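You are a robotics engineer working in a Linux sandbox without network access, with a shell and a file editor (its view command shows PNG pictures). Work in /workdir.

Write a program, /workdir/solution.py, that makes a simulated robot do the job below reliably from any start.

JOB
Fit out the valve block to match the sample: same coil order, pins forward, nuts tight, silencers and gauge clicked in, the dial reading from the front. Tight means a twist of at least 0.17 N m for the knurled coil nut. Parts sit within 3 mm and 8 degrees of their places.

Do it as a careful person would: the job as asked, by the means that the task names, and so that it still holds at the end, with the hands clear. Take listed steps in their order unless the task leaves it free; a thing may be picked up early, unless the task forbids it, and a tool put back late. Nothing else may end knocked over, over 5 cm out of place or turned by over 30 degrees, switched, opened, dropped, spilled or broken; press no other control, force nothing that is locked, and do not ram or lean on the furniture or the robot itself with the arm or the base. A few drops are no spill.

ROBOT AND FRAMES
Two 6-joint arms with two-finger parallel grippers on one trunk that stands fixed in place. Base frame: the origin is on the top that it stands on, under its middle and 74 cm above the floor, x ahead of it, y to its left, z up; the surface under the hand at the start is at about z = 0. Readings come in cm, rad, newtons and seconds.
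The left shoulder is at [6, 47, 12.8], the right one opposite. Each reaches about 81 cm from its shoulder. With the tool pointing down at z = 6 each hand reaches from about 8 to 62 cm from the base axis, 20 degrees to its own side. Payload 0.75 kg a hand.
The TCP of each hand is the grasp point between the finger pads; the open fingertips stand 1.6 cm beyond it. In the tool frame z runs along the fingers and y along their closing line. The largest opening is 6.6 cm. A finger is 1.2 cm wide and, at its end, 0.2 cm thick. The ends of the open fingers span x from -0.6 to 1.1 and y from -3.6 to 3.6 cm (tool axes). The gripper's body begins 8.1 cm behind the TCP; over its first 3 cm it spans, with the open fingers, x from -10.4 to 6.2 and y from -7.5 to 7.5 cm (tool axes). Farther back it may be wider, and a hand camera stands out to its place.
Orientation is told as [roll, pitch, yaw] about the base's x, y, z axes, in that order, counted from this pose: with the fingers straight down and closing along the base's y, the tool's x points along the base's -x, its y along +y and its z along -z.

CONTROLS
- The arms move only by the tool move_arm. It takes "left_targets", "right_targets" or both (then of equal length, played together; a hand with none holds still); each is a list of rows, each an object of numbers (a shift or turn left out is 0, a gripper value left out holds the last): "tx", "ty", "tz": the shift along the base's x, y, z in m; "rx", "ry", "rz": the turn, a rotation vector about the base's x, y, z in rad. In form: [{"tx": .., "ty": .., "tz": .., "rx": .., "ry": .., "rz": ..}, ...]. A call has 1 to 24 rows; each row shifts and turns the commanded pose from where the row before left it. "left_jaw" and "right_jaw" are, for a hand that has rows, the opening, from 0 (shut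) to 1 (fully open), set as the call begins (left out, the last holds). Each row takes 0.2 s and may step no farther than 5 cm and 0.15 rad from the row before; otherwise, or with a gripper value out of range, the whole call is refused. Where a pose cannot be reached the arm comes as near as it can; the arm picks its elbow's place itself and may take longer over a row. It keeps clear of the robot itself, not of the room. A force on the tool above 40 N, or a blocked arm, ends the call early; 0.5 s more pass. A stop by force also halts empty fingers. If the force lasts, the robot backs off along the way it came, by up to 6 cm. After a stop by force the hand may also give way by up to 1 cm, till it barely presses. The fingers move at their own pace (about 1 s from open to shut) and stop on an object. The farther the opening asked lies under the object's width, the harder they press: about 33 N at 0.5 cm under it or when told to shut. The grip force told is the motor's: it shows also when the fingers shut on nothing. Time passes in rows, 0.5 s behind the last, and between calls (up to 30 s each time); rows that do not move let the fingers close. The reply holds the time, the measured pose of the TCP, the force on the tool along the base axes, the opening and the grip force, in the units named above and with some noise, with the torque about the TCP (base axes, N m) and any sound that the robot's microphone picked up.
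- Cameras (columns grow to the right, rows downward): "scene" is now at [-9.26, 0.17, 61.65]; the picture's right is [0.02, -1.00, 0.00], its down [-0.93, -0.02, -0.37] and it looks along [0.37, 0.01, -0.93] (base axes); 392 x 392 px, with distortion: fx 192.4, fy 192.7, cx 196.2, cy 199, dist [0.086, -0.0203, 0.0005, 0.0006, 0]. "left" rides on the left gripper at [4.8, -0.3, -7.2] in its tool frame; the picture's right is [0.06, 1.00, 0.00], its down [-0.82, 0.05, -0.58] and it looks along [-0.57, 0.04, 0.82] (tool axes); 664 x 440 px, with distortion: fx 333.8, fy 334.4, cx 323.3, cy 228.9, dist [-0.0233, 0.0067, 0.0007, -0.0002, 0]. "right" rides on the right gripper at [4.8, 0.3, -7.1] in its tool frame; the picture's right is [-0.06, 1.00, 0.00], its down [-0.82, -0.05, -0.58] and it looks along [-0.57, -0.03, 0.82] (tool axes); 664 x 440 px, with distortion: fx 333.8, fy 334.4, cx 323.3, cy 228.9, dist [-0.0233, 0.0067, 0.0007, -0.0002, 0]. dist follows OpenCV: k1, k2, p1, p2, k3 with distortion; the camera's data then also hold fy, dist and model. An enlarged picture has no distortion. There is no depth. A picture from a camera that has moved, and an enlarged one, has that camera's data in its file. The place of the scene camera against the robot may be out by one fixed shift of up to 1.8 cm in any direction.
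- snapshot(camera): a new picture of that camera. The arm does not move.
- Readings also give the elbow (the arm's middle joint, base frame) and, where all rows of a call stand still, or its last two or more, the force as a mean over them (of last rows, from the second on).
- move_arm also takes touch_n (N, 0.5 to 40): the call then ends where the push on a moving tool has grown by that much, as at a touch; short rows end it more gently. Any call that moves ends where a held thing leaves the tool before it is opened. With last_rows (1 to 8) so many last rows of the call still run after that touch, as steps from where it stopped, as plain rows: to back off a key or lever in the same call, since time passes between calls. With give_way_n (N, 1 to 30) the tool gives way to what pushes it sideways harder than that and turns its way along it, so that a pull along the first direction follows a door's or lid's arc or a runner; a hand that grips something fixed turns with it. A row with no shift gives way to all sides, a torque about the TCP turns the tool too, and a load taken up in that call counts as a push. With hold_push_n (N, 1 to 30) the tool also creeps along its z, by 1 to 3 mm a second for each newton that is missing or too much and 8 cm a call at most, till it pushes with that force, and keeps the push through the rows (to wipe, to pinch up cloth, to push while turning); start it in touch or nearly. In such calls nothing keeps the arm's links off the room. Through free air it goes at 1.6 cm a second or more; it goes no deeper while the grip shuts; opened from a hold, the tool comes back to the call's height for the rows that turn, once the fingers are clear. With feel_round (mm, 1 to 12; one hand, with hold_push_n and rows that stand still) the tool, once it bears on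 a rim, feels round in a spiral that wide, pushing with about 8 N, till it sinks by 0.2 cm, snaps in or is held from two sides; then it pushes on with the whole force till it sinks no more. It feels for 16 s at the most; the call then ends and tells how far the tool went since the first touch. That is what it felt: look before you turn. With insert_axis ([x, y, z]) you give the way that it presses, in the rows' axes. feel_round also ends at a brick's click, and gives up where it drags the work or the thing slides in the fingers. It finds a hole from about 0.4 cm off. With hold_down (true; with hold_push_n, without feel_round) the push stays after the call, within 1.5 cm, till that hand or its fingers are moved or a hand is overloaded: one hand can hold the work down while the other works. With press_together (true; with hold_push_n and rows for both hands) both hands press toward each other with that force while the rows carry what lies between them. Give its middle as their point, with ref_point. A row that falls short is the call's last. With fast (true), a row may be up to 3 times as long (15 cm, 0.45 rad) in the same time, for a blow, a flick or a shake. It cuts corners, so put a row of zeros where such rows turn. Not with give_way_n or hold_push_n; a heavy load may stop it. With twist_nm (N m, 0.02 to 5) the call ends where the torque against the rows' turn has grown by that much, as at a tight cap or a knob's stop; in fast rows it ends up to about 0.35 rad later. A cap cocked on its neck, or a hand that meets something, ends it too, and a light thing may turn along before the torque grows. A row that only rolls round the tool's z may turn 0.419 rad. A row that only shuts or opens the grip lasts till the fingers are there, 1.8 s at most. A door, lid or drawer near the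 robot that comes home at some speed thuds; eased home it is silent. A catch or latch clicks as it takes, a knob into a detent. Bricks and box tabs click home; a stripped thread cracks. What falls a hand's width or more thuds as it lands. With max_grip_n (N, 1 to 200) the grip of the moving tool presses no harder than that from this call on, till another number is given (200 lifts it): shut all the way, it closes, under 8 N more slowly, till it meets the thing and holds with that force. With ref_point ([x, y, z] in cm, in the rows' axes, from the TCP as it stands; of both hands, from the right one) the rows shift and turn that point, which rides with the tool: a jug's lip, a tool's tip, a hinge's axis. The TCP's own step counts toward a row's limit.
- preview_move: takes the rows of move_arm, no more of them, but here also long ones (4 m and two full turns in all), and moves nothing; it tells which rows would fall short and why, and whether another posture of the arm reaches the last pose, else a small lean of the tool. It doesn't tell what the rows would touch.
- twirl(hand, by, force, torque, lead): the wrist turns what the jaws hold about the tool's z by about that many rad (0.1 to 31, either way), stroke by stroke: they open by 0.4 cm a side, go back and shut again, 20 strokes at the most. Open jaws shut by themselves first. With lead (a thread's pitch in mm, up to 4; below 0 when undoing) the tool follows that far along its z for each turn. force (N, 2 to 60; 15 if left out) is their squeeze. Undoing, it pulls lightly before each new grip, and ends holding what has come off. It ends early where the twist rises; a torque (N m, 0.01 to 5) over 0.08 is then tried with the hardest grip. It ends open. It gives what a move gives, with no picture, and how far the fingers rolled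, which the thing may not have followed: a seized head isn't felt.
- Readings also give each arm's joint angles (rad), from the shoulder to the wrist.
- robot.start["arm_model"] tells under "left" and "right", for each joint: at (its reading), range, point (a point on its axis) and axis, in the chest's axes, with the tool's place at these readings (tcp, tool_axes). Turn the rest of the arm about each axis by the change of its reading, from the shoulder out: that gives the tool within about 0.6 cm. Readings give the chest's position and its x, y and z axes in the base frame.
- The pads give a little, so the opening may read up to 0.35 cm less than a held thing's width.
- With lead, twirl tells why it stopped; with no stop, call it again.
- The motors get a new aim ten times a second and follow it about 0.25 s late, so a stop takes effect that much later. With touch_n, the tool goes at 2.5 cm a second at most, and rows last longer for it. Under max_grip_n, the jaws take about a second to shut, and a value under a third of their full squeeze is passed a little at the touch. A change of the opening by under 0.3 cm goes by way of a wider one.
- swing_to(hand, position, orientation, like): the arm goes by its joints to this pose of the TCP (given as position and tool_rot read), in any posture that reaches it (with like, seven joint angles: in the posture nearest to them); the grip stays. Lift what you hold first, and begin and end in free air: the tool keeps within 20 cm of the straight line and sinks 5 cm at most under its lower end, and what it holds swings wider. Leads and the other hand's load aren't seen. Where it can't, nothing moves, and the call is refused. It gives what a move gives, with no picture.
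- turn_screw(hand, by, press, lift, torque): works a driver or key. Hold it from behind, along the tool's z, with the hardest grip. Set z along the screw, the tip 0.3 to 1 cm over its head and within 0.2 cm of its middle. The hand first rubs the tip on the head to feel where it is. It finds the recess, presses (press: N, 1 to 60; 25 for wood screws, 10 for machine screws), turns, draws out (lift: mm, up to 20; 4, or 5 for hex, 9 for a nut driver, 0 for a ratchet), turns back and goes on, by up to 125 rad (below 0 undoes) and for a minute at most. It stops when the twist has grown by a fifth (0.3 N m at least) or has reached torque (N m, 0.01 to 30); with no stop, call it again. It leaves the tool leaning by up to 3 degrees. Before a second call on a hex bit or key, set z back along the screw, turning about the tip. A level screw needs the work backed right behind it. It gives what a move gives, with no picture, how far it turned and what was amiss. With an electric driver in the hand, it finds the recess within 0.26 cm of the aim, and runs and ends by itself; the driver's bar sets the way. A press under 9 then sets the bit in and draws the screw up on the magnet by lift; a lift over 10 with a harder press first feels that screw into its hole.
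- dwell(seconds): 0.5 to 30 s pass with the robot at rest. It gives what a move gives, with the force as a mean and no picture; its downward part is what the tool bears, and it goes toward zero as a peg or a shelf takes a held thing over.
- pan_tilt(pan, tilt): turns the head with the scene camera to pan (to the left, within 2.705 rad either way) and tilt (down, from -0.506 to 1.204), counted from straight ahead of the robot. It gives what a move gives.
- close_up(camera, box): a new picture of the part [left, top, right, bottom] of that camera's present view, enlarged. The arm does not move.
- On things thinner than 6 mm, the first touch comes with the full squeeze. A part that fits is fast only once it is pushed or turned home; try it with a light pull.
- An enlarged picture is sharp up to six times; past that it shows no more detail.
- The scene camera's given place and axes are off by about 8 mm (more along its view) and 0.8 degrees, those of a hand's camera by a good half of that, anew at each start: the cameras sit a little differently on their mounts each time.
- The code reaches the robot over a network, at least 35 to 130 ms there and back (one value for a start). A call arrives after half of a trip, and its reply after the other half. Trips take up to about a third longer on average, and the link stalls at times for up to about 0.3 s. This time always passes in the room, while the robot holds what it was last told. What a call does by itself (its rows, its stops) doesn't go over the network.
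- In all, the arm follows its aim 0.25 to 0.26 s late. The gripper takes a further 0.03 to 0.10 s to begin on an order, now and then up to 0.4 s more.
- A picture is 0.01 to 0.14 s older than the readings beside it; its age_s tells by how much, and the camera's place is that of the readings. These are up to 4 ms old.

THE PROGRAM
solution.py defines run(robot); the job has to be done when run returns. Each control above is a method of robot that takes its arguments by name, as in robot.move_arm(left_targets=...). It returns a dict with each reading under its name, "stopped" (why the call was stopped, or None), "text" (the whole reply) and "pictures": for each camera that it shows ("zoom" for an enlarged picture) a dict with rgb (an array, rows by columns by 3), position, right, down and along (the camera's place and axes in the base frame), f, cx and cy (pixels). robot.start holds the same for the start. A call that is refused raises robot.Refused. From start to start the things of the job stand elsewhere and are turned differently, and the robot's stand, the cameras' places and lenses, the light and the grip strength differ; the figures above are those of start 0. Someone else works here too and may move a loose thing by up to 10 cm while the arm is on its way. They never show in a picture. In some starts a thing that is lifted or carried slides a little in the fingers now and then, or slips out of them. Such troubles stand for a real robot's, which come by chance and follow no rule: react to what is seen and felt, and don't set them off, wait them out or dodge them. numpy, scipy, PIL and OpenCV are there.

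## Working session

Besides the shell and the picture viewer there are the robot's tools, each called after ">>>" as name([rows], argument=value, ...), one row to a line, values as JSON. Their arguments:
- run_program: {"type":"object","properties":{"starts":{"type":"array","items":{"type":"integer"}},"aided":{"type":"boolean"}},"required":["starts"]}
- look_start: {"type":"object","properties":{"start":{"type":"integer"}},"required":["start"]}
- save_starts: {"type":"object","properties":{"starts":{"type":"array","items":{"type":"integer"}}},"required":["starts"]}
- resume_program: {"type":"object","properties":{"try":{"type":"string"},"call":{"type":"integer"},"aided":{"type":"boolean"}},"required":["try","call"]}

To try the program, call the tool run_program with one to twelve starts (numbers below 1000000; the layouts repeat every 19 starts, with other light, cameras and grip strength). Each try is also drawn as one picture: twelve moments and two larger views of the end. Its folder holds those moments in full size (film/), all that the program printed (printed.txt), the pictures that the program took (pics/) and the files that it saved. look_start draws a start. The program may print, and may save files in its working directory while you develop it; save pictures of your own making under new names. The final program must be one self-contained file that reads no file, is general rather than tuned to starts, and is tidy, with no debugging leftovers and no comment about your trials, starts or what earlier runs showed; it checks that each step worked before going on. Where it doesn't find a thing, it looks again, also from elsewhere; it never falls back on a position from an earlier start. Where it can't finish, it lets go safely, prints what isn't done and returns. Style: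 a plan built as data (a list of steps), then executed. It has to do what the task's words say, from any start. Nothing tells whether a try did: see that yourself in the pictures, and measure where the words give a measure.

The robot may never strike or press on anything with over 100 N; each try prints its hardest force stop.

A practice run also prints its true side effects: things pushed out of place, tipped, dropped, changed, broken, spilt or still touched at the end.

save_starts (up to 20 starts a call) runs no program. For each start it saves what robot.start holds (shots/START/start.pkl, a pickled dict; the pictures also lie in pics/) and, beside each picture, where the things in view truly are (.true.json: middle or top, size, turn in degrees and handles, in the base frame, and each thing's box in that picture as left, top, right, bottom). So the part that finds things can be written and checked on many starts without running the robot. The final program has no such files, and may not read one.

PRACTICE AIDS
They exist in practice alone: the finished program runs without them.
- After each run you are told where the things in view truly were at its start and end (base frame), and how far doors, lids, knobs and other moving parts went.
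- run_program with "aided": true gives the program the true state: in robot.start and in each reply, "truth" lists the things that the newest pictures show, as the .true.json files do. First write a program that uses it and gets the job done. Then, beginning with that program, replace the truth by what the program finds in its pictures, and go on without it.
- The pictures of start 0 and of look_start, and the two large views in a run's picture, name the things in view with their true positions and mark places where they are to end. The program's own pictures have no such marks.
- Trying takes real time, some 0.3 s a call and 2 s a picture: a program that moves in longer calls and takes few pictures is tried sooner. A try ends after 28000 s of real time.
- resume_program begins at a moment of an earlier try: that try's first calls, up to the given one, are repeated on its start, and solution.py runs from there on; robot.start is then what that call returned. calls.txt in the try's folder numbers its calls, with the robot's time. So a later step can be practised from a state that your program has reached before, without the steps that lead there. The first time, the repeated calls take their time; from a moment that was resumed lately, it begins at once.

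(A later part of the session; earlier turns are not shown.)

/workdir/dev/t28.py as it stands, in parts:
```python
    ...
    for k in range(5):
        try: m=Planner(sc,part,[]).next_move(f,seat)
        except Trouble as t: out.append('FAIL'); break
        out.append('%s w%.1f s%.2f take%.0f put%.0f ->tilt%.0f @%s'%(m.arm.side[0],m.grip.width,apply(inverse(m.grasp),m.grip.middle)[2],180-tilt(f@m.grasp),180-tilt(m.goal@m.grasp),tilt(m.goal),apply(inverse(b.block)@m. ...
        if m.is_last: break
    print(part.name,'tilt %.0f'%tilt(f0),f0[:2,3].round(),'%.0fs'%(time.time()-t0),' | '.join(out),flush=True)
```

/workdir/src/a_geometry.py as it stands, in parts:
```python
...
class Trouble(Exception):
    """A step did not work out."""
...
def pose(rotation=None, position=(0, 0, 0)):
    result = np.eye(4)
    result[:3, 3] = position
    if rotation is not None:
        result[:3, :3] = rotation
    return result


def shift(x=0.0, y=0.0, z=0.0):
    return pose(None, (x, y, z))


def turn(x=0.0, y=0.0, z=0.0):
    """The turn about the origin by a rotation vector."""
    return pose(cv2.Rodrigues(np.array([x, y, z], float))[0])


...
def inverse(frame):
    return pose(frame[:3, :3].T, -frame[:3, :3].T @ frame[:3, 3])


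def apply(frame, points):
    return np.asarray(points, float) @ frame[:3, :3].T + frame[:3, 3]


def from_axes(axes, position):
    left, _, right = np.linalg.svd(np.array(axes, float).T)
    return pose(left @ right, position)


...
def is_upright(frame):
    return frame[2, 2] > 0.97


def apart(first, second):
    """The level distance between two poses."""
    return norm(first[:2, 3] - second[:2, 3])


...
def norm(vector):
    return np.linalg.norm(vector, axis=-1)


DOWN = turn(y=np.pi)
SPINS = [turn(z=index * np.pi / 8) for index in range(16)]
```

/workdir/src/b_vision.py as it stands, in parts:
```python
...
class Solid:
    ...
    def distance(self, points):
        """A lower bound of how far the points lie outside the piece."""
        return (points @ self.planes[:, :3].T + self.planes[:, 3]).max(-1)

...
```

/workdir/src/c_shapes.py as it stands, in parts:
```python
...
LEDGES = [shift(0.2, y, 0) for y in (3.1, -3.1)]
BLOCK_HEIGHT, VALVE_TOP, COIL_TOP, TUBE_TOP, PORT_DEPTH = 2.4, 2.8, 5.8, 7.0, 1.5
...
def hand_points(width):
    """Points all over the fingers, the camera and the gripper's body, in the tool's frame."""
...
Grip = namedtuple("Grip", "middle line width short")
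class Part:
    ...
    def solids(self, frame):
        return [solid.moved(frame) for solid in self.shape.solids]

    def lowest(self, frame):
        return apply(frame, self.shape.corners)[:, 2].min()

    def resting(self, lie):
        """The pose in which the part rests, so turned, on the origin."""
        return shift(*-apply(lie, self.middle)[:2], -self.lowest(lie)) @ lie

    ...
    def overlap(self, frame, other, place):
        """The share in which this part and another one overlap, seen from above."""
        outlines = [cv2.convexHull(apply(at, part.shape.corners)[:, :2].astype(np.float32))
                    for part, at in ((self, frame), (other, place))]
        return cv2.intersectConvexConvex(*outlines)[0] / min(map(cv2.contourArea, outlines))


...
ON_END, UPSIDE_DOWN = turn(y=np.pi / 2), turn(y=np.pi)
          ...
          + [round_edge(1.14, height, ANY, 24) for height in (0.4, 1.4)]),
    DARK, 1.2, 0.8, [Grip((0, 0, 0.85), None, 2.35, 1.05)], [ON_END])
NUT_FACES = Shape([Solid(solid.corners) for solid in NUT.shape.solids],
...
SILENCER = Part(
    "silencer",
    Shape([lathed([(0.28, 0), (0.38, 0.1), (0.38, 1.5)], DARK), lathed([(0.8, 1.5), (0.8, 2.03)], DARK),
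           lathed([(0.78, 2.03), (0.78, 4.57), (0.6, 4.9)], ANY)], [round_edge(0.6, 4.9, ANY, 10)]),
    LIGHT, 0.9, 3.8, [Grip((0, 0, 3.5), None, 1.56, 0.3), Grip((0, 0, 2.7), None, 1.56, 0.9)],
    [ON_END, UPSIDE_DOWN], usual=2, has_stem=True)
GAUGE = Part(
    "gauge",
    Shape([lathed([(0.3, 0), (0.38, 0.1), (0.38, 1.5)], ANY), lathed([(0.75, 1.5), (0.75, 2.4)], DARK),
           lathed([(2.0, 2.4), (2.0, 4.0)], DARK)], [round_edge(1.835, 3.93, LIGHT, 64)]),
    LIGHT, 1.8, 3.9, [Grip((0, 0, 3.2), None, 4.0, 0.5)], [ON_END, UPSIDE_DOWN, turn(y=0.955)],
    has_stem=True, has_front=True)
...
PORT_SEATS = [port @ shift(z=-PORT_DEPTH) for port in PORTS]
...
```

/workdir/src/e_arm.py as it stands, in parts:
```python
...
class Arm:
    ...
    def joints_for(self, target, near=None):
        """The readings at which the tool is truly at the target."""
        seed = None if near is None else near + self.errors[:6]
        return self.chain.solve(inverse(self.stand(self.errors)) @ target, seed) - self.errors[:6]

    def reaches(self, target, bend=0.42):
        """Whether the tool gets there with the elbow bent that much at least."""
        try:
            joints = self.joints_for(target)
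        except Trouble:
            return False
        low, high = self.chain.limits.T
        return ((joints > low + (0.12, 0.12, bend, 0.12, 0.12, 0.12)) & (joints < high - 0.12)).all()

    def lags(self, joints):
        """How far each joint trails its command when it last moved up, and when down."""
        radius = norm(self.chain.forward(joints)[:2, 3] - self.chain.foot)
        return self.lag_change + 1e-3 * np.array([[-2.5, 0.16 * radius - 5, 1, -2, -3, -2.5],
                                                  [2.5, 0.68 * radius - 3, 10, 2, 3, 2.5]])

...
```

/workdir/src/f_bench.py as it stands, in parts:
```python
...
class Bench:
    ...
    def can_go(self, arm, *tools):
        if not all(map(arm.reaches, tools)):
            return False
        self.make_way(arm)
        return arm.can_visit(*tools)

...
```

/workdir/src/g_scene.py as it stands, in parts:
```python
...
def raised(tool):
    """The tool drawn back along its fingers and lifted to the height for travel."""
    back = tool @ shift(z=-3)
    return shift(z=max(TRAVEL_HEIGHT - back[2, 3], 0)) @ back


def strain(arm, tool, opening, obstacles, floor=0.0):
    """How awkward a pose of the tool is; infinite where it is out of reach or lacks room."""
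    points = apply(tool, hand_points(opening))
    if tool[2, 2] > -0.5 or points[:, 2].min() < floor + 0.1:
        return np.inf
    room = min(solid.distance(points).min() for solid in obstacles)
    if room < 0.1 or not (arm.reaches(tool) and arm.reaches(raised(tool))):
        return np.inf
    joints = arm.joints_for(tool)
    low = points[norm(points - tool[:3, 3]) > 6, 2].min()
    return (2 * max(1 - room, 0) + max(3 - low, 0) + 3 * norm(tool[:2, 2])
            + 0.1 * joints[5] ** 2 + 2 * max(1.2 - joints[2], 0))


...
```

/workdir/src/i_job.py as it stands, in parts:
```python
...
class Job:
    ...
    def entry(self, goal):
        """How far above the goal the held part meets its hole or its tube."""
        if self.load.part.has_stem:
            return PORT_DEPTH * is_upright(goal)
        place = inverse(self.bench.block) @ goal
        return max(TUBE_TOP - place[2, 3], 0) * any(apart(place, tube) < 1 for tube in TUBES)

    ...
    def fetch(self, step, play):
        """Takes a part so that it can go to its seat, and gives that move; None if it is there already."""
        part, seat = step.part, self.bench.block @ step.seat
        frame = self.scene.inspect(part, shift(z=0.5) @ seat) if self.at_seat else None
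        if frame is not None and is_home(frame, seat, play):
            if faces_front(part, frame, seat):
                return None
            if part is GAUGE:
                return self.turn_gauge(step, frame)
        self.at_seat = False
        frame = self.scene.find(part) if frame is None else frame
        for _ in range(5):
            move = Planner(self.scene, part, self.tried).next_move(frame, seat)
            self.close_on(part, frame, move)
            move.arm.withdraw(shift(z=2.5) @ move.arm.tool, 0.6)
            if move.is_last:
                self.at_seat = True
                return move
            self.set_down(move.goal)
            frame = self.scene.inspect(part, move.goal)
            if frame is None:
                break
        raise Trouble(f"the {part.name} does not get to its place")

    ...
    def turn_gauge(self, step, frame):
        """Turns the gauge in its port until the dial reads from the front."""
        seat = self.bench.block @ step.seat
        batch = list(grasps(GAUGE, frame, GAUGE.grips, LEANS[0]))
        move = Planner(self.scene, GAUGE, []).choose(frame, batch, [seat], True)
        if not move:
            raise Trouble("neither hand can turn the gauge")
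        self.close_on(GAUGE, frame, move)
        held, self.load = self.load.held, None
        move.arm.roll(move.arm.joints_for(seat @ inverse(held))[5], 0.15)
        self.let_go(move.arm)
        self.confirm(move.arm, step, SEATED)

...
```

```bash
cd /workdir && cat > src/h_planner.py <<'E'
# ---------------------------------------------------------------------------- choosing a grasp

Move = namedtuple("Move", "arm grip grasp goal stage")
TO_SEAT, TO_UPRIGHT, TO_HALFWAY, TO_ASIDE = range(4)
LEANS = [(0,), (0, 0.25, -0.25), (0.5, -0.5)]
STEEP_LEANS = [0] + [way * lean for lean in (0.3, 0.61, 0.7, 0.785, 0.87, 0.96) for way in (1, -1)]


def opening_for(grip, frame):
    return grip.width + (1.5 if is_upright(frame) else 0.8)


def grasps(part, frame, grips, leans):
    """Pairs of a grip and a pose of the tool, in the part's frame, that closes along a level line."""
    stands = abs(frame[2, 2]) > 0.97
    up = np.array([0, 0, np.sign(frame[2, 2])]) if stands else frame[2, :3]
    for grip, lean in itertools.product(grips, leans):
        if grip.line is None and stands:
            lines = [spin[:3, 1] for spin in SPINS]
        else:
            line = np.cross(up, (0, 0, 1)) if grip.line is None else np.array(grip.line)
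            lines = [line, -line] if abs(up @ line) < 0.6 else []
        offsets = {(0.25, 0, max(grip.short, least)) for least in (0.6, 1.15, 1.4)}
        hand = hand_points(opening_for(grip, frame))
        for line, offset in itertools.product(lines, [(0, 0, grip.short)] if stands and not lean else offsets):
            side = np.cross(line, up)
            grasp = (from_axes([side, line, np.cross(side, line)], grip.middle) @ turn(y=lean) @ DOWN
                     @ inverse(shift(*offset)))
            if min(solid.distance(apply(grasp, hand)).min() for solid in part.shape.solids) > 0.1:
                yield grip, grasp


def grasp_batches(part, frame):
    """Lists of grasps for a part at that pose, the plainest first."""
    if is_upright(frame):
        choices = [(part.grips[:1], leans) for leans in LEANS[part.has_stem:]] + [(part.grips[1:], LEANS[1])]
    else:
        choices = [(part.grips, STEEP_LEANS)]
    return (list(grasps(part, frame, *choice)) for choice in choices)


class Planner:
    """Chooses the next move of a part toward its seat, shunning grasps like those tried before.

    Where no hand can bring the part there in one go, it is set down on the way: upright, or else
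    halfway over, or else as it lies but with more room around it.
    """

    def __init__(self, scene, part, seat, tried):
        self.scene, self.bench, self.part, self.seat, self.tried = scene, scene.bench, part, seat, tried
        self.obstacles = scene.fixed + scene.solids(scene.fitted + scene.loose)
        self.ratings = {}

    @staticmethod
    def key(frame):
        return tuple(frame[:3].round(2).flat)

    def rate(self, arm, tool, opening, floor=0.0):
        key = arm.side, self.key(tool), opening, round(floor, 1)
        if key not in self.ratings:
            points = apply(tool, hand_points(opening))
            cramp = max((0.2 - board.distance(points).min() for board in self.scene.boards), default=0)
            self.ratings[key] = strain(arm, tool, opening, self.obstacles, floor) + 8 * max(cramp, 0)
        return self.ratings[key]

    def targets(self, frame, stage):
        """Lists of poses for the part at that stage: on the block, else where it is now."""
        part, block = self.part, self.bench.block
        if stage == TO_SEAT:
            return [[self.seat] if part.has_front else [self.seat @ spin for spin in SPINS]]
        rest = part.resting(pose(frame[:3, :3]) if stage == TO_ASIDE else part.lies[stage == TO_HALFWAY])
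        places = [[block @ ledge for ledge in LEDGES], [shift(*apply(frame, part.middle)[:2], part.lowest(frame))]]
        if part.has_stem and stage == TO_UPRIGHT:
            places = [[block @ seat for seat in PORT_SEATS]]
        others = self.scene.fitted + self.scene.loose
        return [[goal for goal in (place @ spin @ rest for place in batch for spin in SPINS[::2])
                 if all(part.overlap(goal, *other) == 0 for other in others)] for batch in places]

    def moves(self, frame, batch, goals, stage):
        """The ways in which one hand can take the part to one of the goals, each with its strain."""
        part = self.part
        floor = part.lowest(frame) + PORT_DEPTH * (part.has_stem and is_upright(frame))
        for arm, (grip, grasp) in itertools.product(self.bench.arms, batch):
            tool, opening = frame @ grasp, opening_for(grip, frame)
            taking = self.rate(arm, tool, opening, floor) + norm(grasp[:3, 3] - grip.middle)
            taking += 8 * abs((grasp @ arm.mount)[2, 2]) * (not is_upright(frame)) + (grip is not part.grips[0])
            taking += sum(3 * (tool[:3, 1] @ old[:3, 1]) ** 2 + tool[:3, 0] @ old[:3, 0]
                          for old in self.tried if apart(tool, old) < 2)
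            rolled = turn(z=-np.arctan2(grasp[1, 2], grasp[0, 2]) * (part.is_round and stage == TO_HALFWAY))
            for goal in goals if taking < np.inf else ():
                putting = self.rate(arm, goal @ rolled @ grasp, opening)
                if putting < np.inf:
                    yield taking + putting, Move(arm, grip, grasp, goal @ rolled, stage)

    def leads_on(self, move):
        """Whether the part gets a stage further from where this move leaves it."""
        return move.stage == TO_SEAT or any(
            any(self.moves(move.goal, batch, goals, move.stage - 1))
            for batch in grasp_batches(self.part, move.goal) for goals in self.targets(move.goal, move.stage - 1))

    def choose(self, frame, batch, goals, stage):
        """The easiest move that is of use and that the arm can make without meeting the robot."""
        barred = set()
        for _, move in sorted(self.moves(frame, batch, goals, stage), key=lambda entry: entry[0]):
            arm, start, end = move.arm, frame @ move.grasp, move.goal @ move.grasp
            keys = [self.key(move.goal[:, 2:]) if self.part.is_round else self.key(move.goal),
                    (arm.side, self.key(start)), (arm.side, self.key(end))]
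            if len(barred) > 30 or barred.intersection(keys):
                continue
            if not self.leads_on(move):
                barred.add(keys[0])
            elif self.bench.can_go(arm, raised(start), start, raised(start), raised(end), end):
                return move
            else:
                barred.add(keys[1 + self.bench.can_go(arm, raised(start), start)])
        return None

    def next_move(self, frame):
        first = TO_SEAT if is_upright(frame) or self.part is SILENCER else TO_UPRIGHT
        for stage in range(first, 1 + (TO_UPRIGHT if is_upright(frame) else TO_ASIDE)):
            for goals in self.targets(frame, stage):
                for batch in grasp_batches(self.part, frame):
                    move = self.choose(frame, batch, goals, stage)
                    if move:
                        return move
        raise Trouble(f"neither hand can take the {self.part.name} to its place")


E
python - <<'E'
p='/workdir/src/i_job.py'; s=open(p).read()
s=s.replace("Planner(self.scene, part, self.tried).next_move(frame, seat)","Planner(self.scene, part, seat, self.tried).next_move(frame)").replace("if move.is_last:","if move.stage == TO_SEAT:").replace("Planner(self.scene, GAUGE, []).choose(frame, batch, [seat], True)","Planner(self.scene, GAUGE, seat, []).choose(frame, batch, [seat], TO_SEAT)")
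open(p,'w').write(s)
p='/workdir/src/c_shapes.py'; s=open(p).read()
s=s.replace("[Grip((0, 0, 0.85), None, 2.35, 1.05)], [ON_END])","[Grip((0, 0, 0.85), None, 2.35, 1.05), Grip((0, 0, 0.65), None, 2.35, 1.4)], [ON_END])")
open(p,'w').write(s)
p='/workdir/src/e_arm.py'; s=open(p).read()
a=s.index("    def reaches("); b=s.index("    def lags(")
s=s[:a]+'''    def posture(self, target, bend=0.42):
        """The readings for the target, with the elbow bent that much at least; None if it is out of reach."""
        try:
            joints = self.joints_for(target)
        except Trouble:
            return None
        low, high = self.chain.limits.T
        return joints if ((joints > low + (0.12, 0.12, bend, 0.12, 0.12, 0.12)) & (joints < high - 0.12)).all() else None

    def reaches(self, target, bend=0.42):
        return self.posture(target, bend) is not None

'''+s[b:]
open(p,'w').write(s)
p='/workdir/src/g_scene.py'; s=open(p).read()
s=s.replace('''    if room < 0.1 or not (arm.reaches(tool) and arm.reaches(raised(tool))):
        return np.inf
    joints = arm.joints_for(tool)
''','''    joints = arm.posture(tool) if room > 0.1 else None
    if joints is None or not arm.reaches(raised(tool)):
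        return np.inf
''')
open(p,'w').write(s)
E
sed -i 's/Planner(sc,part,\[\]).next_move(f,seat)/Planner(sc,part,seat,[]).next_move(f)/; s/m.is_last/m.stage==0/' dev/t28.py
python dev/t28.py 018_start13 > v/a.txt 2>&1 & python dev/t28.py 016_start16 > v/b.txt 2>&1; wait; cat v/a.txt; echo; cat v/b.txt
```

```text
coil tilt 0 [20. 27.] 1s l w2.2 s0.45 take0 put0 ->tilt0 @[0. 3.] | r w2.2 s0.45 take0 put0 ->tilt0 @[ 7. -5.]
coil tilt 90 [27. 21.] 3s l w2.2 s1.15 take35 put55 ->tilt0 @[ 0. -3.] | r w2.2 s0.45 take0 put0 ->tilt0 @[ 7. -5.]
coil tilt 90 [26. 23.] 8s l w3.0 s0.80 take35 put55 ->tilt90 @[0. 3.] | l w2.2 s1.15 take35 put55 ->tilt0 @[ 0. -3.] | r w2.2 s0.45 take0 put0 ->tilt0 @[ 7. -5.]
coil tilt 180 [11. 25.] 6s l w2.2 s1.15 take50 put40 ->tilt90 @[ 0. -3.] | r w2.2 s1.40 take35 put55 ->tilt0 @[0. 3.] | r w2.2 s0.45 take0 put0 ->tilt0 @[ 7. -5.]
coil tilt 155 [16. 26.] 8s r w2.2 s1.40 take55 put10 ->tilt90 @[ 0. -3.] | r w2.2 s1.40 take35 put55 ->tilt0 @[0. 3.] | r w2.2 s0.45 take0 put0 ->tilt0 @[ 7. -5.]
nut tilt 0 [19. 18.] 7s r w2.4 s1.05 take29 put29 ->tilt0 @[ 7. -5.]
nut tilt 90 [14. 19.] 3s l w2.4 s1.40 take35 put55 ->tilt0 @[ 0. -3.] | r w2.4 s1.05 take0 put0 ->tilt0 @[ 7. -5.]
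nut tilt 180 [16. 22.] 11s r w2.4 s1.40 take50 put40 ->tilt90 @[ 0. -3.] | r w2.4 s1.05 take35 put55 ->tilt0 @[0. 3.] | r w2.4 s1.05 take0 put0 ->tilt0 @[ 7. -5.]
silencer tilt 90 [ 26. -25.] 3s r w1.6 s1.15 take35 put55 ->tilt0 @[ 0. -6.]
silencer tilt 119 [ 18. -20.] 1s FAIL
silencer tilt 180 [ 20. -18.] 7s r w1.6 s1.40 take55 put35 ->tilt90 @[ 0. -3.] | r w1.6 s1.15 take45 put45 ->tilt0 @[ 0. -6.]
gauge tilt 0 [ 26. -23.] 2s r w4.0 s0.50 take0 put0 ->tilt0 @[0. 0.]
gauge tilt 90 [  8. -22.] 3s r w4.0 s0.60 take35 put55 ->tilt0 @[0. 0.] | r w4.0 s0.50 take0 put0 ->tilt0 @[0. 0.]
gauge tilt 180 [ 11. -23.] 14s r w4.0 s1.40 take50 put40 ->tilt90 @[ -5. -15.] | r w4.0 s1.15 take35 put55 ->tilt0 @[0. 0.] | r w4.0 s0.50 take0 put0 ->tilt0 @[0. 0.]
gauge tilt 55 [ 23. -22.] 4s r w4.0 s1.40 take0 put35 ->tilt90 @[ 0. -3.] | r w4.0 s0.60 take35 put55 ->tilt0 @[0. 0.] | r w4.0 s0.50 take0 put0 ->tilt0 @[0. 0.]

coil tilt 0 [20. 27.] 0s l w2.2 s0.45 take0 put0 ->tilt0 @[ 7. -5.]
coil tilt 90 [27. 21.] 4s l w2.2 s1.15 take35 put55 ->tilt0 @[0. 3.] | l w2.2 s0.45 take0 put0 ->tilt0 @[ 7. -5.]
coil tilt 90 [26. 23.] 5s l w3.0 s1.40 take45 put45 ->tilt90 @[ 0. -3.] | r w2.2 s1.40 take35 put55 ->tilt0 @[ 0. -3.] | l w2.2 s0.45 take0 put0 ->tilt0 @[ 7. -5.]
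coil tilt 180 [11. 25.] 5s l w2.2 s1.40 take45 put45 ->tilt90 @[ 0. -3.] | l w2.2 s1.40 take45 put45 ->tilt0 @[ 0. -3.] | l w2.2 s0.45 take0 put0 ->tilt0 @[ 7. -5.]
coil tilt 155 [16. 26.] 6s l w2.2 s1.40 take35 put30 ->tilt90 @[ 0. -3.] | r w2.2 s1.40 take35 put55 ->tilt0 @[ 0. -3.] | l w2.2 s0.45 take0 put0 ->tilt0 @[ 7. -5.]
nut tilt 0 [19. 18.] 1s l w2.4 s1.05 take0 put0 ->tilt0 @[ 7. -5.]
nut tilt 90 [14. 19.] 4s l w2.4 s1.40 take35 put55 ->tilt0 @[0. 3.] | l w2.4 s1.05 take0 put0 ->tilt0 @[ 7. -5.]
nut tilt 180 [16. 22.] 11s l w2.4 s1.40 take50 put40 ->tilt90 @[ 0. -3.] | r w2.4 s1.05 take35 put55 ->tilt0 @[0. 3.] | l w2.4 s1.05 take0 put0 ->tilt0 @[ 7. -5.]
silencer tilt 90 [ 26. -25.] 4s r w1.6 s1.15 take35 put55 ->tilt0 @[ 0. -6.]
silencer tilt 119 [ 18. -20.] 8s r w1.6 s1.40 take0 put29 ->tilt90 @[ 0. -3.] | l w1.6 s1.15 take45 put45 ->tilt0 @[ 0. -6.]
silencer tilt 180 [ 20. -18.] 21s r w1.6 s1.40 take50 put40 ->tilt90 @[ 0. -3.] | l w1.6 s1.15 take45 put45 ->tilt0 @[ 0. -6.]
gauge tilt 0 [ 26. -23.] 2s r w4.0 s0.50 take0 put0 ->tilt0 @[0. 0.]
gauge tilt 90 [  8. -22.] 5s r w4.0 s0.60 take40 put50 ->tilt0 @[0. 0.] | l w4.0 s0.50 take0 put0 ->tilt0 @[0. 0.]
gauge tilt 180 [ 11. -23.] 10s r w4.0 s1.40 take50 put40 ->tilt90 @[ 7. 26.] | r w4.0 s1.15 take35 put55 ->tilt0 @[0. 0.] | l w4.0 s0.50 take0 put0 ->tilt0 @[0. 0.]
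gauge tilt 55 [ 23. -22.] 4s r w4.0 s0.60 take17 put38 ->tilt0 @[0. 0.] | l w4.0 s0.50 take0 put0 ->tilt0 @[0. 0.]
```

```bash
cd /workdir; ls; cat build.sh; wc -l src/*; cat src/a_geometry* src/b_vision*
```

```text
build.sh
dev
pics
runs
shots
solution.py
src
start0
v
#!/bin/bash
cd /workdir; cat src/[a-z]_*.py > solution.py
[ "$1" = final ] || cat dev/probe.py >> solution.py
python -m pyflakes solution.py 2>/dev/null; python -c "import ast;ast.parse(open('solution.py').read())"; wc -l solution.py
   96 src/a_geometry.py
  240 src/b_vision.py
  131 src/c_shapes.py
  156 src/d_finding.py
  278 src/e_arm.py
  144 src/f_bench.py
  140 src/g_scene.py
  128 src/h_planner.py
  328 src/i_job.py
 1641 total
"""Fits out the valve block like the sample: coils, coil nuts, silencers and gauge.

Lengths are in cm, angles in rad, and a pose is a 4 x 4 matrix. The block's frame has its origin
on the middle port, x toward the valves, y to the left as seen from the front and z up.
"""
import contextlib
import functools
import itertools
from collections import namedtuple

import cv2
import numpy as np
from scipy.optimize import least_squares
from scipy.spatial import ConvexHull
from scipy.spatial.transform import Rotation


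class Trouble(Exception):
    """A step did not work out."""


class Stopped(Trouble):
    """A move ended early."""


# ---------------------------------------------------------------------------- poses

def pose(rotation=None, position=(0, 0, 0)):
    result = np.eye(4)
    result[:3, 3] = position
    if rotation is not None:
        result[:3, :3] = rotation
    return result


def shift(x=0.0, y=0.0, z=0.0):
    return pose(None, (x, y, z))


def turn(x=0.0, y=0.0, z=0.0):
    """The turn about the origin by a rotation vector."""
    return pose(cv2.Rodrigues(np.array([x, y, z], float))[0])


def from_vector(vector):
    """The pose for a shift followed by a rotation vector."""
    return shift(*vector[:3]) @ turn(*vector[3:])


def to_vector(frame):
    return np.r_[frame[:3, 3], Rotation.from_matrix(frame[:3, :3]).as_rotvec()]


def gap(start, end):
    """The shift and the turn that lead from one pose to another, in the outer axes."""
    return np.r_[end[:3, 3] - start[:3, 3], to_vector(end @ inverse(start))[3:]]


def inverse(frame):
    return pose(frame[:3, :3].T, -frame[:3, :3].T @ frame[:3, 3])


def apply(frame, points):
    return np.asarray(points, float) @ frame[:3, :3].T + frame[:3, 3]


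def from_axes(axes, position):
    left, _, right = np.linalg.svd(np.array(axes, float).T)
    return pose(left @ right, position)


def heading(frame):
    return np.arctan2(frame[1, 0], frame[0, 0])


def is_upright(frame):
    return frame[2, 2] > 0.97


def apart(first, second):
    """The level distance between two poses."""
    return norm(first[:2, 3] - second[:2, 3])


def wrap(angle):
    return (angle + np.pi) % (2 * np.pi) - np.pi


def norm(vector):
    return np.linalg.norm(vector, axis=-1)


DOWN = turn(y=np.pi)
SPINS = [turn(z=index * np.pi / 8) for index in range(16)]


# ---------------------------------------------------------------------------- pictures and edges

ANY, DARK, LIGHT = (0, 0, 0), (-1 / 3, -1 / 3, -1 / 3), (1 / 3, 1 / 3, 1 / 3)


class View:
    """A picture without distortion, and the pose of the camera that took it."""

    def __init__(self, picture, camera=None):
        self.rgb = cv2.GaussianBlur(picture["rgb"].astype(np.float32), (0, 0), 0.7)
        self.focal = picture["f"]
        self.centre = np.array([picture["cx"], picture["cy"]])
        self.size = np.array(self.rgb.shape[1::-1])
        self.camera = told_camera(picture) if camera is None else camera
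        self.blinds = []
        self.fields = {}

    def project(self, points):
        seen = apply(inverse(self.camera), points)
        return self.centre + self.focal * seen[..., :2] / np.maximum(seen[..., 2:], 0.1)

    def meet_level(self, pixel, height):
        """The point at that height which shows at the pixel."""
        ray = self.camera[:3, :3] @ np.r_[(pixel - self.centre) / self.focal, 1]
        return self.camera[:3, 3] + ray * (height - self.camera[2, 3]) / ray[2]

    def holds(self, pixels, margin=2):
        return ((pixels > margin) & (pixels < self.size - 1 - margin)).all(-1)

    def scale(self, point):
        """Pixels per cm at that point."""
        return self.focal / max(apply(inverse(self.camera), point)[2], 1.0)

    def colours(self, pixels):
        grid = pixels.reshape(-1, pixels.shape[-2], 2).astype(np.float32)
        found = cv2.remap(self.rgb, grid, None, cv2.INTER_LINEAR, borderMode=cv2.BORDER_REPLICATE)
        return found.reshape(pixels.shape[:-1] + (3,))

    def slopes(self, tone, shrink):
        """The directions of the edges in the shrunken picture, near unit length where they are clear."""
        key = (tuple(tone), shrink)
        if key not in self.fields:
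            small = cv2.resize(self.rgb, None, fx=shrink, fy=shrink, interpolation=cv2.INTER_AREA)
            small = cv2.GaussianBlur(small, (0, 0), 0.7)
            layers = small @ np.reshape(tone, (3, 1)) if any(tone) else small / np.sqrt(3)
            slope = np.stack(np.gradient(layers, axis=(1, 0)), -1)
            size = np.sqrt((slope ** 2).sum((2, 3), keepdims=True))
            self.fields[key] = (slope / (size + 2.5)).astype(np.float32)
        return self.fields[key]


def told_camera(picture):
    return from_axes([picture["right"], picture["down"], picture["along"]], picture["position"])


class Solid:
    """A convex piece. Its tone weighs red, green and blue so that it stands out from the rest."""

    def __init__(self, corners, tone=None):
        hull = ConvexHull(corners)
        self.corners = hull.points[hull.vertices]
        self.planes = np.unique(hull.equations.round(5), axis=0)
        self.tone = tone

    def hides(self, eye, points, margin=0.0):
        """Whether the piece, grown by the margin, lies between the eye and each point."""
        room = margin - self.planes[:, :3] @ eye - self.planes[:, 3]
        rate = (points - eye) @ self.planes[:, :3].T
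        crossing = room / np.where(np.abs(rate) < 1e-9, 1e-9, rate)
        enters = np.where(rate <= -1e-9, crossing, 0).max(1)
        return enters < np.where(rate > -1e-9, crossing, 1).min(1).clip(max=1)

    def moved(self, frame):
        return Solid(apply(frame, self.corners), self.tone)

    def distance(self, points):
        """A lower bound of how far the points lie outside the piece."""
        return (points @ self.planes[:, :3].T + self.planes[:, 3]).max(-1)

    def outline(self, frame, view):
        """Edge rows along the piece's silhouette."""
        pixels = view.project(apply(frame, self.corners))
        order = cv2.convexHull(pixels.astype(np.float32), clockwise=True, returnPoints=False)[:, 0]
        order = np.r_[order, order[0]]
        run = np.r_[0, np.cumsum(norm(np.diff(pixels[order], axis=0)))]
        count = int(4.5 * run[-1] / view.scale(frame[:3, 3])) + 4
        places = (np.arange(count) + 0.5) * run[-1] / count
        side = np.searchsorted(run, places) - 1
        along = np.diff(self.corners[order], axis=0)[side]
        share = (places - run[side]) / np.diff(run)[side]
        return edge_rows(self.corners[order][side] + share[:, None] * along, along, self.tone)


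def edge_rows(points, along, tone):
    """Rows of point, direction and tone; the toned side lies to the left, seen from outside."""
    return np.c_[points, along / norm(along)[:, None], np.tile(tone, (len(points), 1))]


def circle(radius, height, count=32, middle=(0, 0)):
    angles = (np.arange(count) + 0.5) * 2 * np.pi / count
    return np.c_[middle[0] + radius * np.cos(angles), middle[1] + radius * np.sin(angles),
                 np.full(count, float(height))]


def round_edge(radius, height, tone, count=24, middle=(0, 0)):
    points = circle(radius, height, count, middle)
    return edge_rows(points, np.cross((0, 0, 1), points - (*middle, height)), tone)


def straight_edge(start, end, tone, count=8):
    points = np.linspace(start, end, 2 * count + 1)[1::2]
    return edge_rows(points, np.tile(np.subtract(end, start), (count, 1)), tone)


def lathed(profile, tone=None):
    """The piece whose (radius, height) profile is turned about z."""
    return Solid(np.vstack([circle(radius, height) for radius, height in profile]), tone)


def box(xs, ys, zs, tone=None):
    return Solid(list(itertools.product(xs, ys, zs)), tone)


class Shape:
    """Convex pieces, and the edges that show on their level faces or just within them."""

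    def __init__(self, solids, marks=()):
        self.solids = solids
        self.marks = list(marks)
        self.corners = np.vstack([solid.corners for solid in solids])

    def edges(self, frame, view):
        """The edge rows that the view shows of the shape at that pose."""
        rows = np.vstack(self.marks + [solid.outline(frame, view) for solid in self.solids
                                       if solid.tone is not None])
        points = apply(frame, rows[:, :3])
        seen = view.holds(view.project(points), 4)
        eye = apply(inverse(frame), view.camera[:3, 3])
        lifted, marked = rows[:, :3].copy(), slice(sum(map(len, self.marks)))
        lifted[marked, 2] += 0.12 * np.sign(eye[2] - lifted[marked, 2])
        dark = (rows[:, 6:] == DARK).all(1)
        for solid in self.solids:
            seen &= ~solid.hides(eye, lifted, -0.015)
            if solid.tone is DARK:
                seen[dark] &= ~solid.hides(eye, 2 * rows[dark, :3] - eye, -0.05)
        for solid, margin in view.blinds:
            seen &= ~solid.hides(view.camera[:3, 3], points, margin)
        return rows[seen]


def show_rows(view, frame, rows):
    """The pixels of edge rows, and their normals in the picture."""
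    pixels = view.project(apply(frame, rows[:, :3]))
    along = view.project(apply(frame, rows[:, :3] + 0.01 * rows[:, 3:6])) - pixels
    return pixels, np.c_[-along[:, 1], along[:, 0]] / np.maximum(norm(along), 1e-9)[:, None]


def scan(shape, view, guess, radius=0.1):
    """Slides a shape over the picture. Gives its best likeness, up to 1, and the pose for that."""
    rows = shape.edges(guess, view)
    if len(rows) < 25:
        return 0.0, guess
    middle = apply(guess, rows[:, :3].mean(0))
    shrink = min(1.0, 2 ** (np.round(2 * np.log2(11 / view.scale(middle))) / 2))
    reach = int(radius * view.scale(middle) * shrink) + 1
    pixels, normal = show_rows(view, guess, rows)
    columns, lines = ((pixels + 0.5) * shrink).astype(int).T
    steps = np.arange(-reach, reach + 1)
    total = np.zeros((len(steps), len(steps)))
    for tone in np.unique(rows[:, 6:], axis=0):
        own, field = (rows[:, 6:] == tone).all(1), view.slopes(tone, shrink)
        near = field[(lines[own, None] + steps).clip(0, field.shape[0] - 1)[:, :, None],
                     (columns[own, None] + steps).clip(0, field.shape[1] - 1)[:, None]]
        across, down = normal[own].T.astype(np.float32)[:, :, None, None, None]
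        drop = -(near[..., 0] * across + near[..., 1] * down)
        total += (drop[..., 0] if tone.any() else norm(drop) - 0.7 * norm(near[..., 0] * down - near[..., 1] * across)).sum(0)
    best = np.array(np.unravel_index(total.argmax(), total.shape))[::-1]
    found = view.meet_level(view.project(middle) + (best - reach) / shrink, middle[2])
    return total.max() / len(rows), shift(*found - middle) @ guess


def find_edges(view, frame, rows, reach):
    """For each edge row: its normal in the picture, the edge's pixel, and whether it was found."""
    pixels, normal = show_rows(view, frame, rows)
    steps = np.arange(-np.ceil(reach) - 1.5, np.ceil(reach) + 1.6, 0.5)
    profile = view.colours(pixels[:, None] + normal[:, None] * steps[:, None])
    drop, steps = profile[:, :-4] - profile[:, 4:], steps[2:-2]
    strength = np.where(rows[:, 6:].any(1)[:, None], np.einsum("nsc,nc->ns", drop, rows[:, 6:]),
                        norm(drop) / np.sqrt(3))
    before, at, after = strength[:, :-2], strength[:, 1:-1], strength[:, 2:]
    peak = (at >= before) & (at > after) & (at > 4)
    worth = peak * np.sqrt(at.clip(0, 60)) * np.exp(-0.7 * (steps[1:-1] / reach) ** 2)
    best = np.arange(len(rows)), worth.argmax(1)
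    bend = np.minimum(before[best] - 2 * at[best] + after[best], -1e-6)
    offset = steps[1:-1][best[1]] + np.clip(0.25 * (before[best] - after[best]) / bend, -0.5, 0.5)
    return normal, pixels + normal * offset[:, None], peak.any(1)


def misfit(view, frame, rows, normal, target):
    """How far the rows lie from their edges in pixels, and the slope of that by the shape's pose."""
    relative = inverse(view.camera) @ frame
    seen = apply(relative, rows[:, :3])
    flat = seen[:, :2] / seen[:, 2:]
    pull = view.focal / seen[:, 2:] * np.c_[normal, -(normal * flat).sum(1)] @ relative[:3, :3]
    miss = ((view.centre + view.focal * flat - target) * normal).sum(1)
    return miss, np.c_[pull, np.cross(rows[:, :3], pull)]


class Fit:
    """The pose at which a shape's edges match the views, starting from a guess.

    The spread tells how far the pose may lie from the guess along and about the given axes, and
    the reach how far edges are sought at first. The support is the share of edges that match.
    """

    def __init__(self, shape, views, guess, spread, reach=0.3, axes=np.eye(4)):
        self.pose = guess
        weighed = np.kron(np.eye(2), (inverse(axes) @ guess)[:3, :3]) / np.reshape(spread, (6, 1))
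        stiffness = weighed.T @ weighed
        for stage in np.geomspace(reach, 0.03, 6):
            found = []
            for view in views:
                rows = shape.edges(self.pose, view)
                if len(rows):
                    pixels = max(stage * view.scale(self.pose[:3, 3]), 2.0)
                    found.append((view, rows, pixels, *find_edges(view, self.pose, rows, pixels)))
            self.count = sum(len(entry[1]) for entry in found)
            for _ in range(3):
                self.information, pull, matches = np.zeros((6, 6)), np.zeros(6), 0
                for view, rows, pixels, normal, target, good in found:
                    miss, slope = misfit(view, self.pose, rows, normal, target)
                    weight = good / (1 + (2 * miss / pixels) ** 2) ** 2 * (4 / pixels) ** 2
                    self.information += slope.T @ (weight[:, None] * slope)
                    pull += slope.T @ (weight * miss)
                    matches += (good & (np.abs(miss) < 0.6 * pixels)).sum()
                pull += stiffness @ to_vector(inverse(guess) @ self.pose)
                self.pose = self.pose @ from_vector(-np.linalg.solve(self.information + stiffness, pull))
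        self.support = matches / max(self.count, 20)
```

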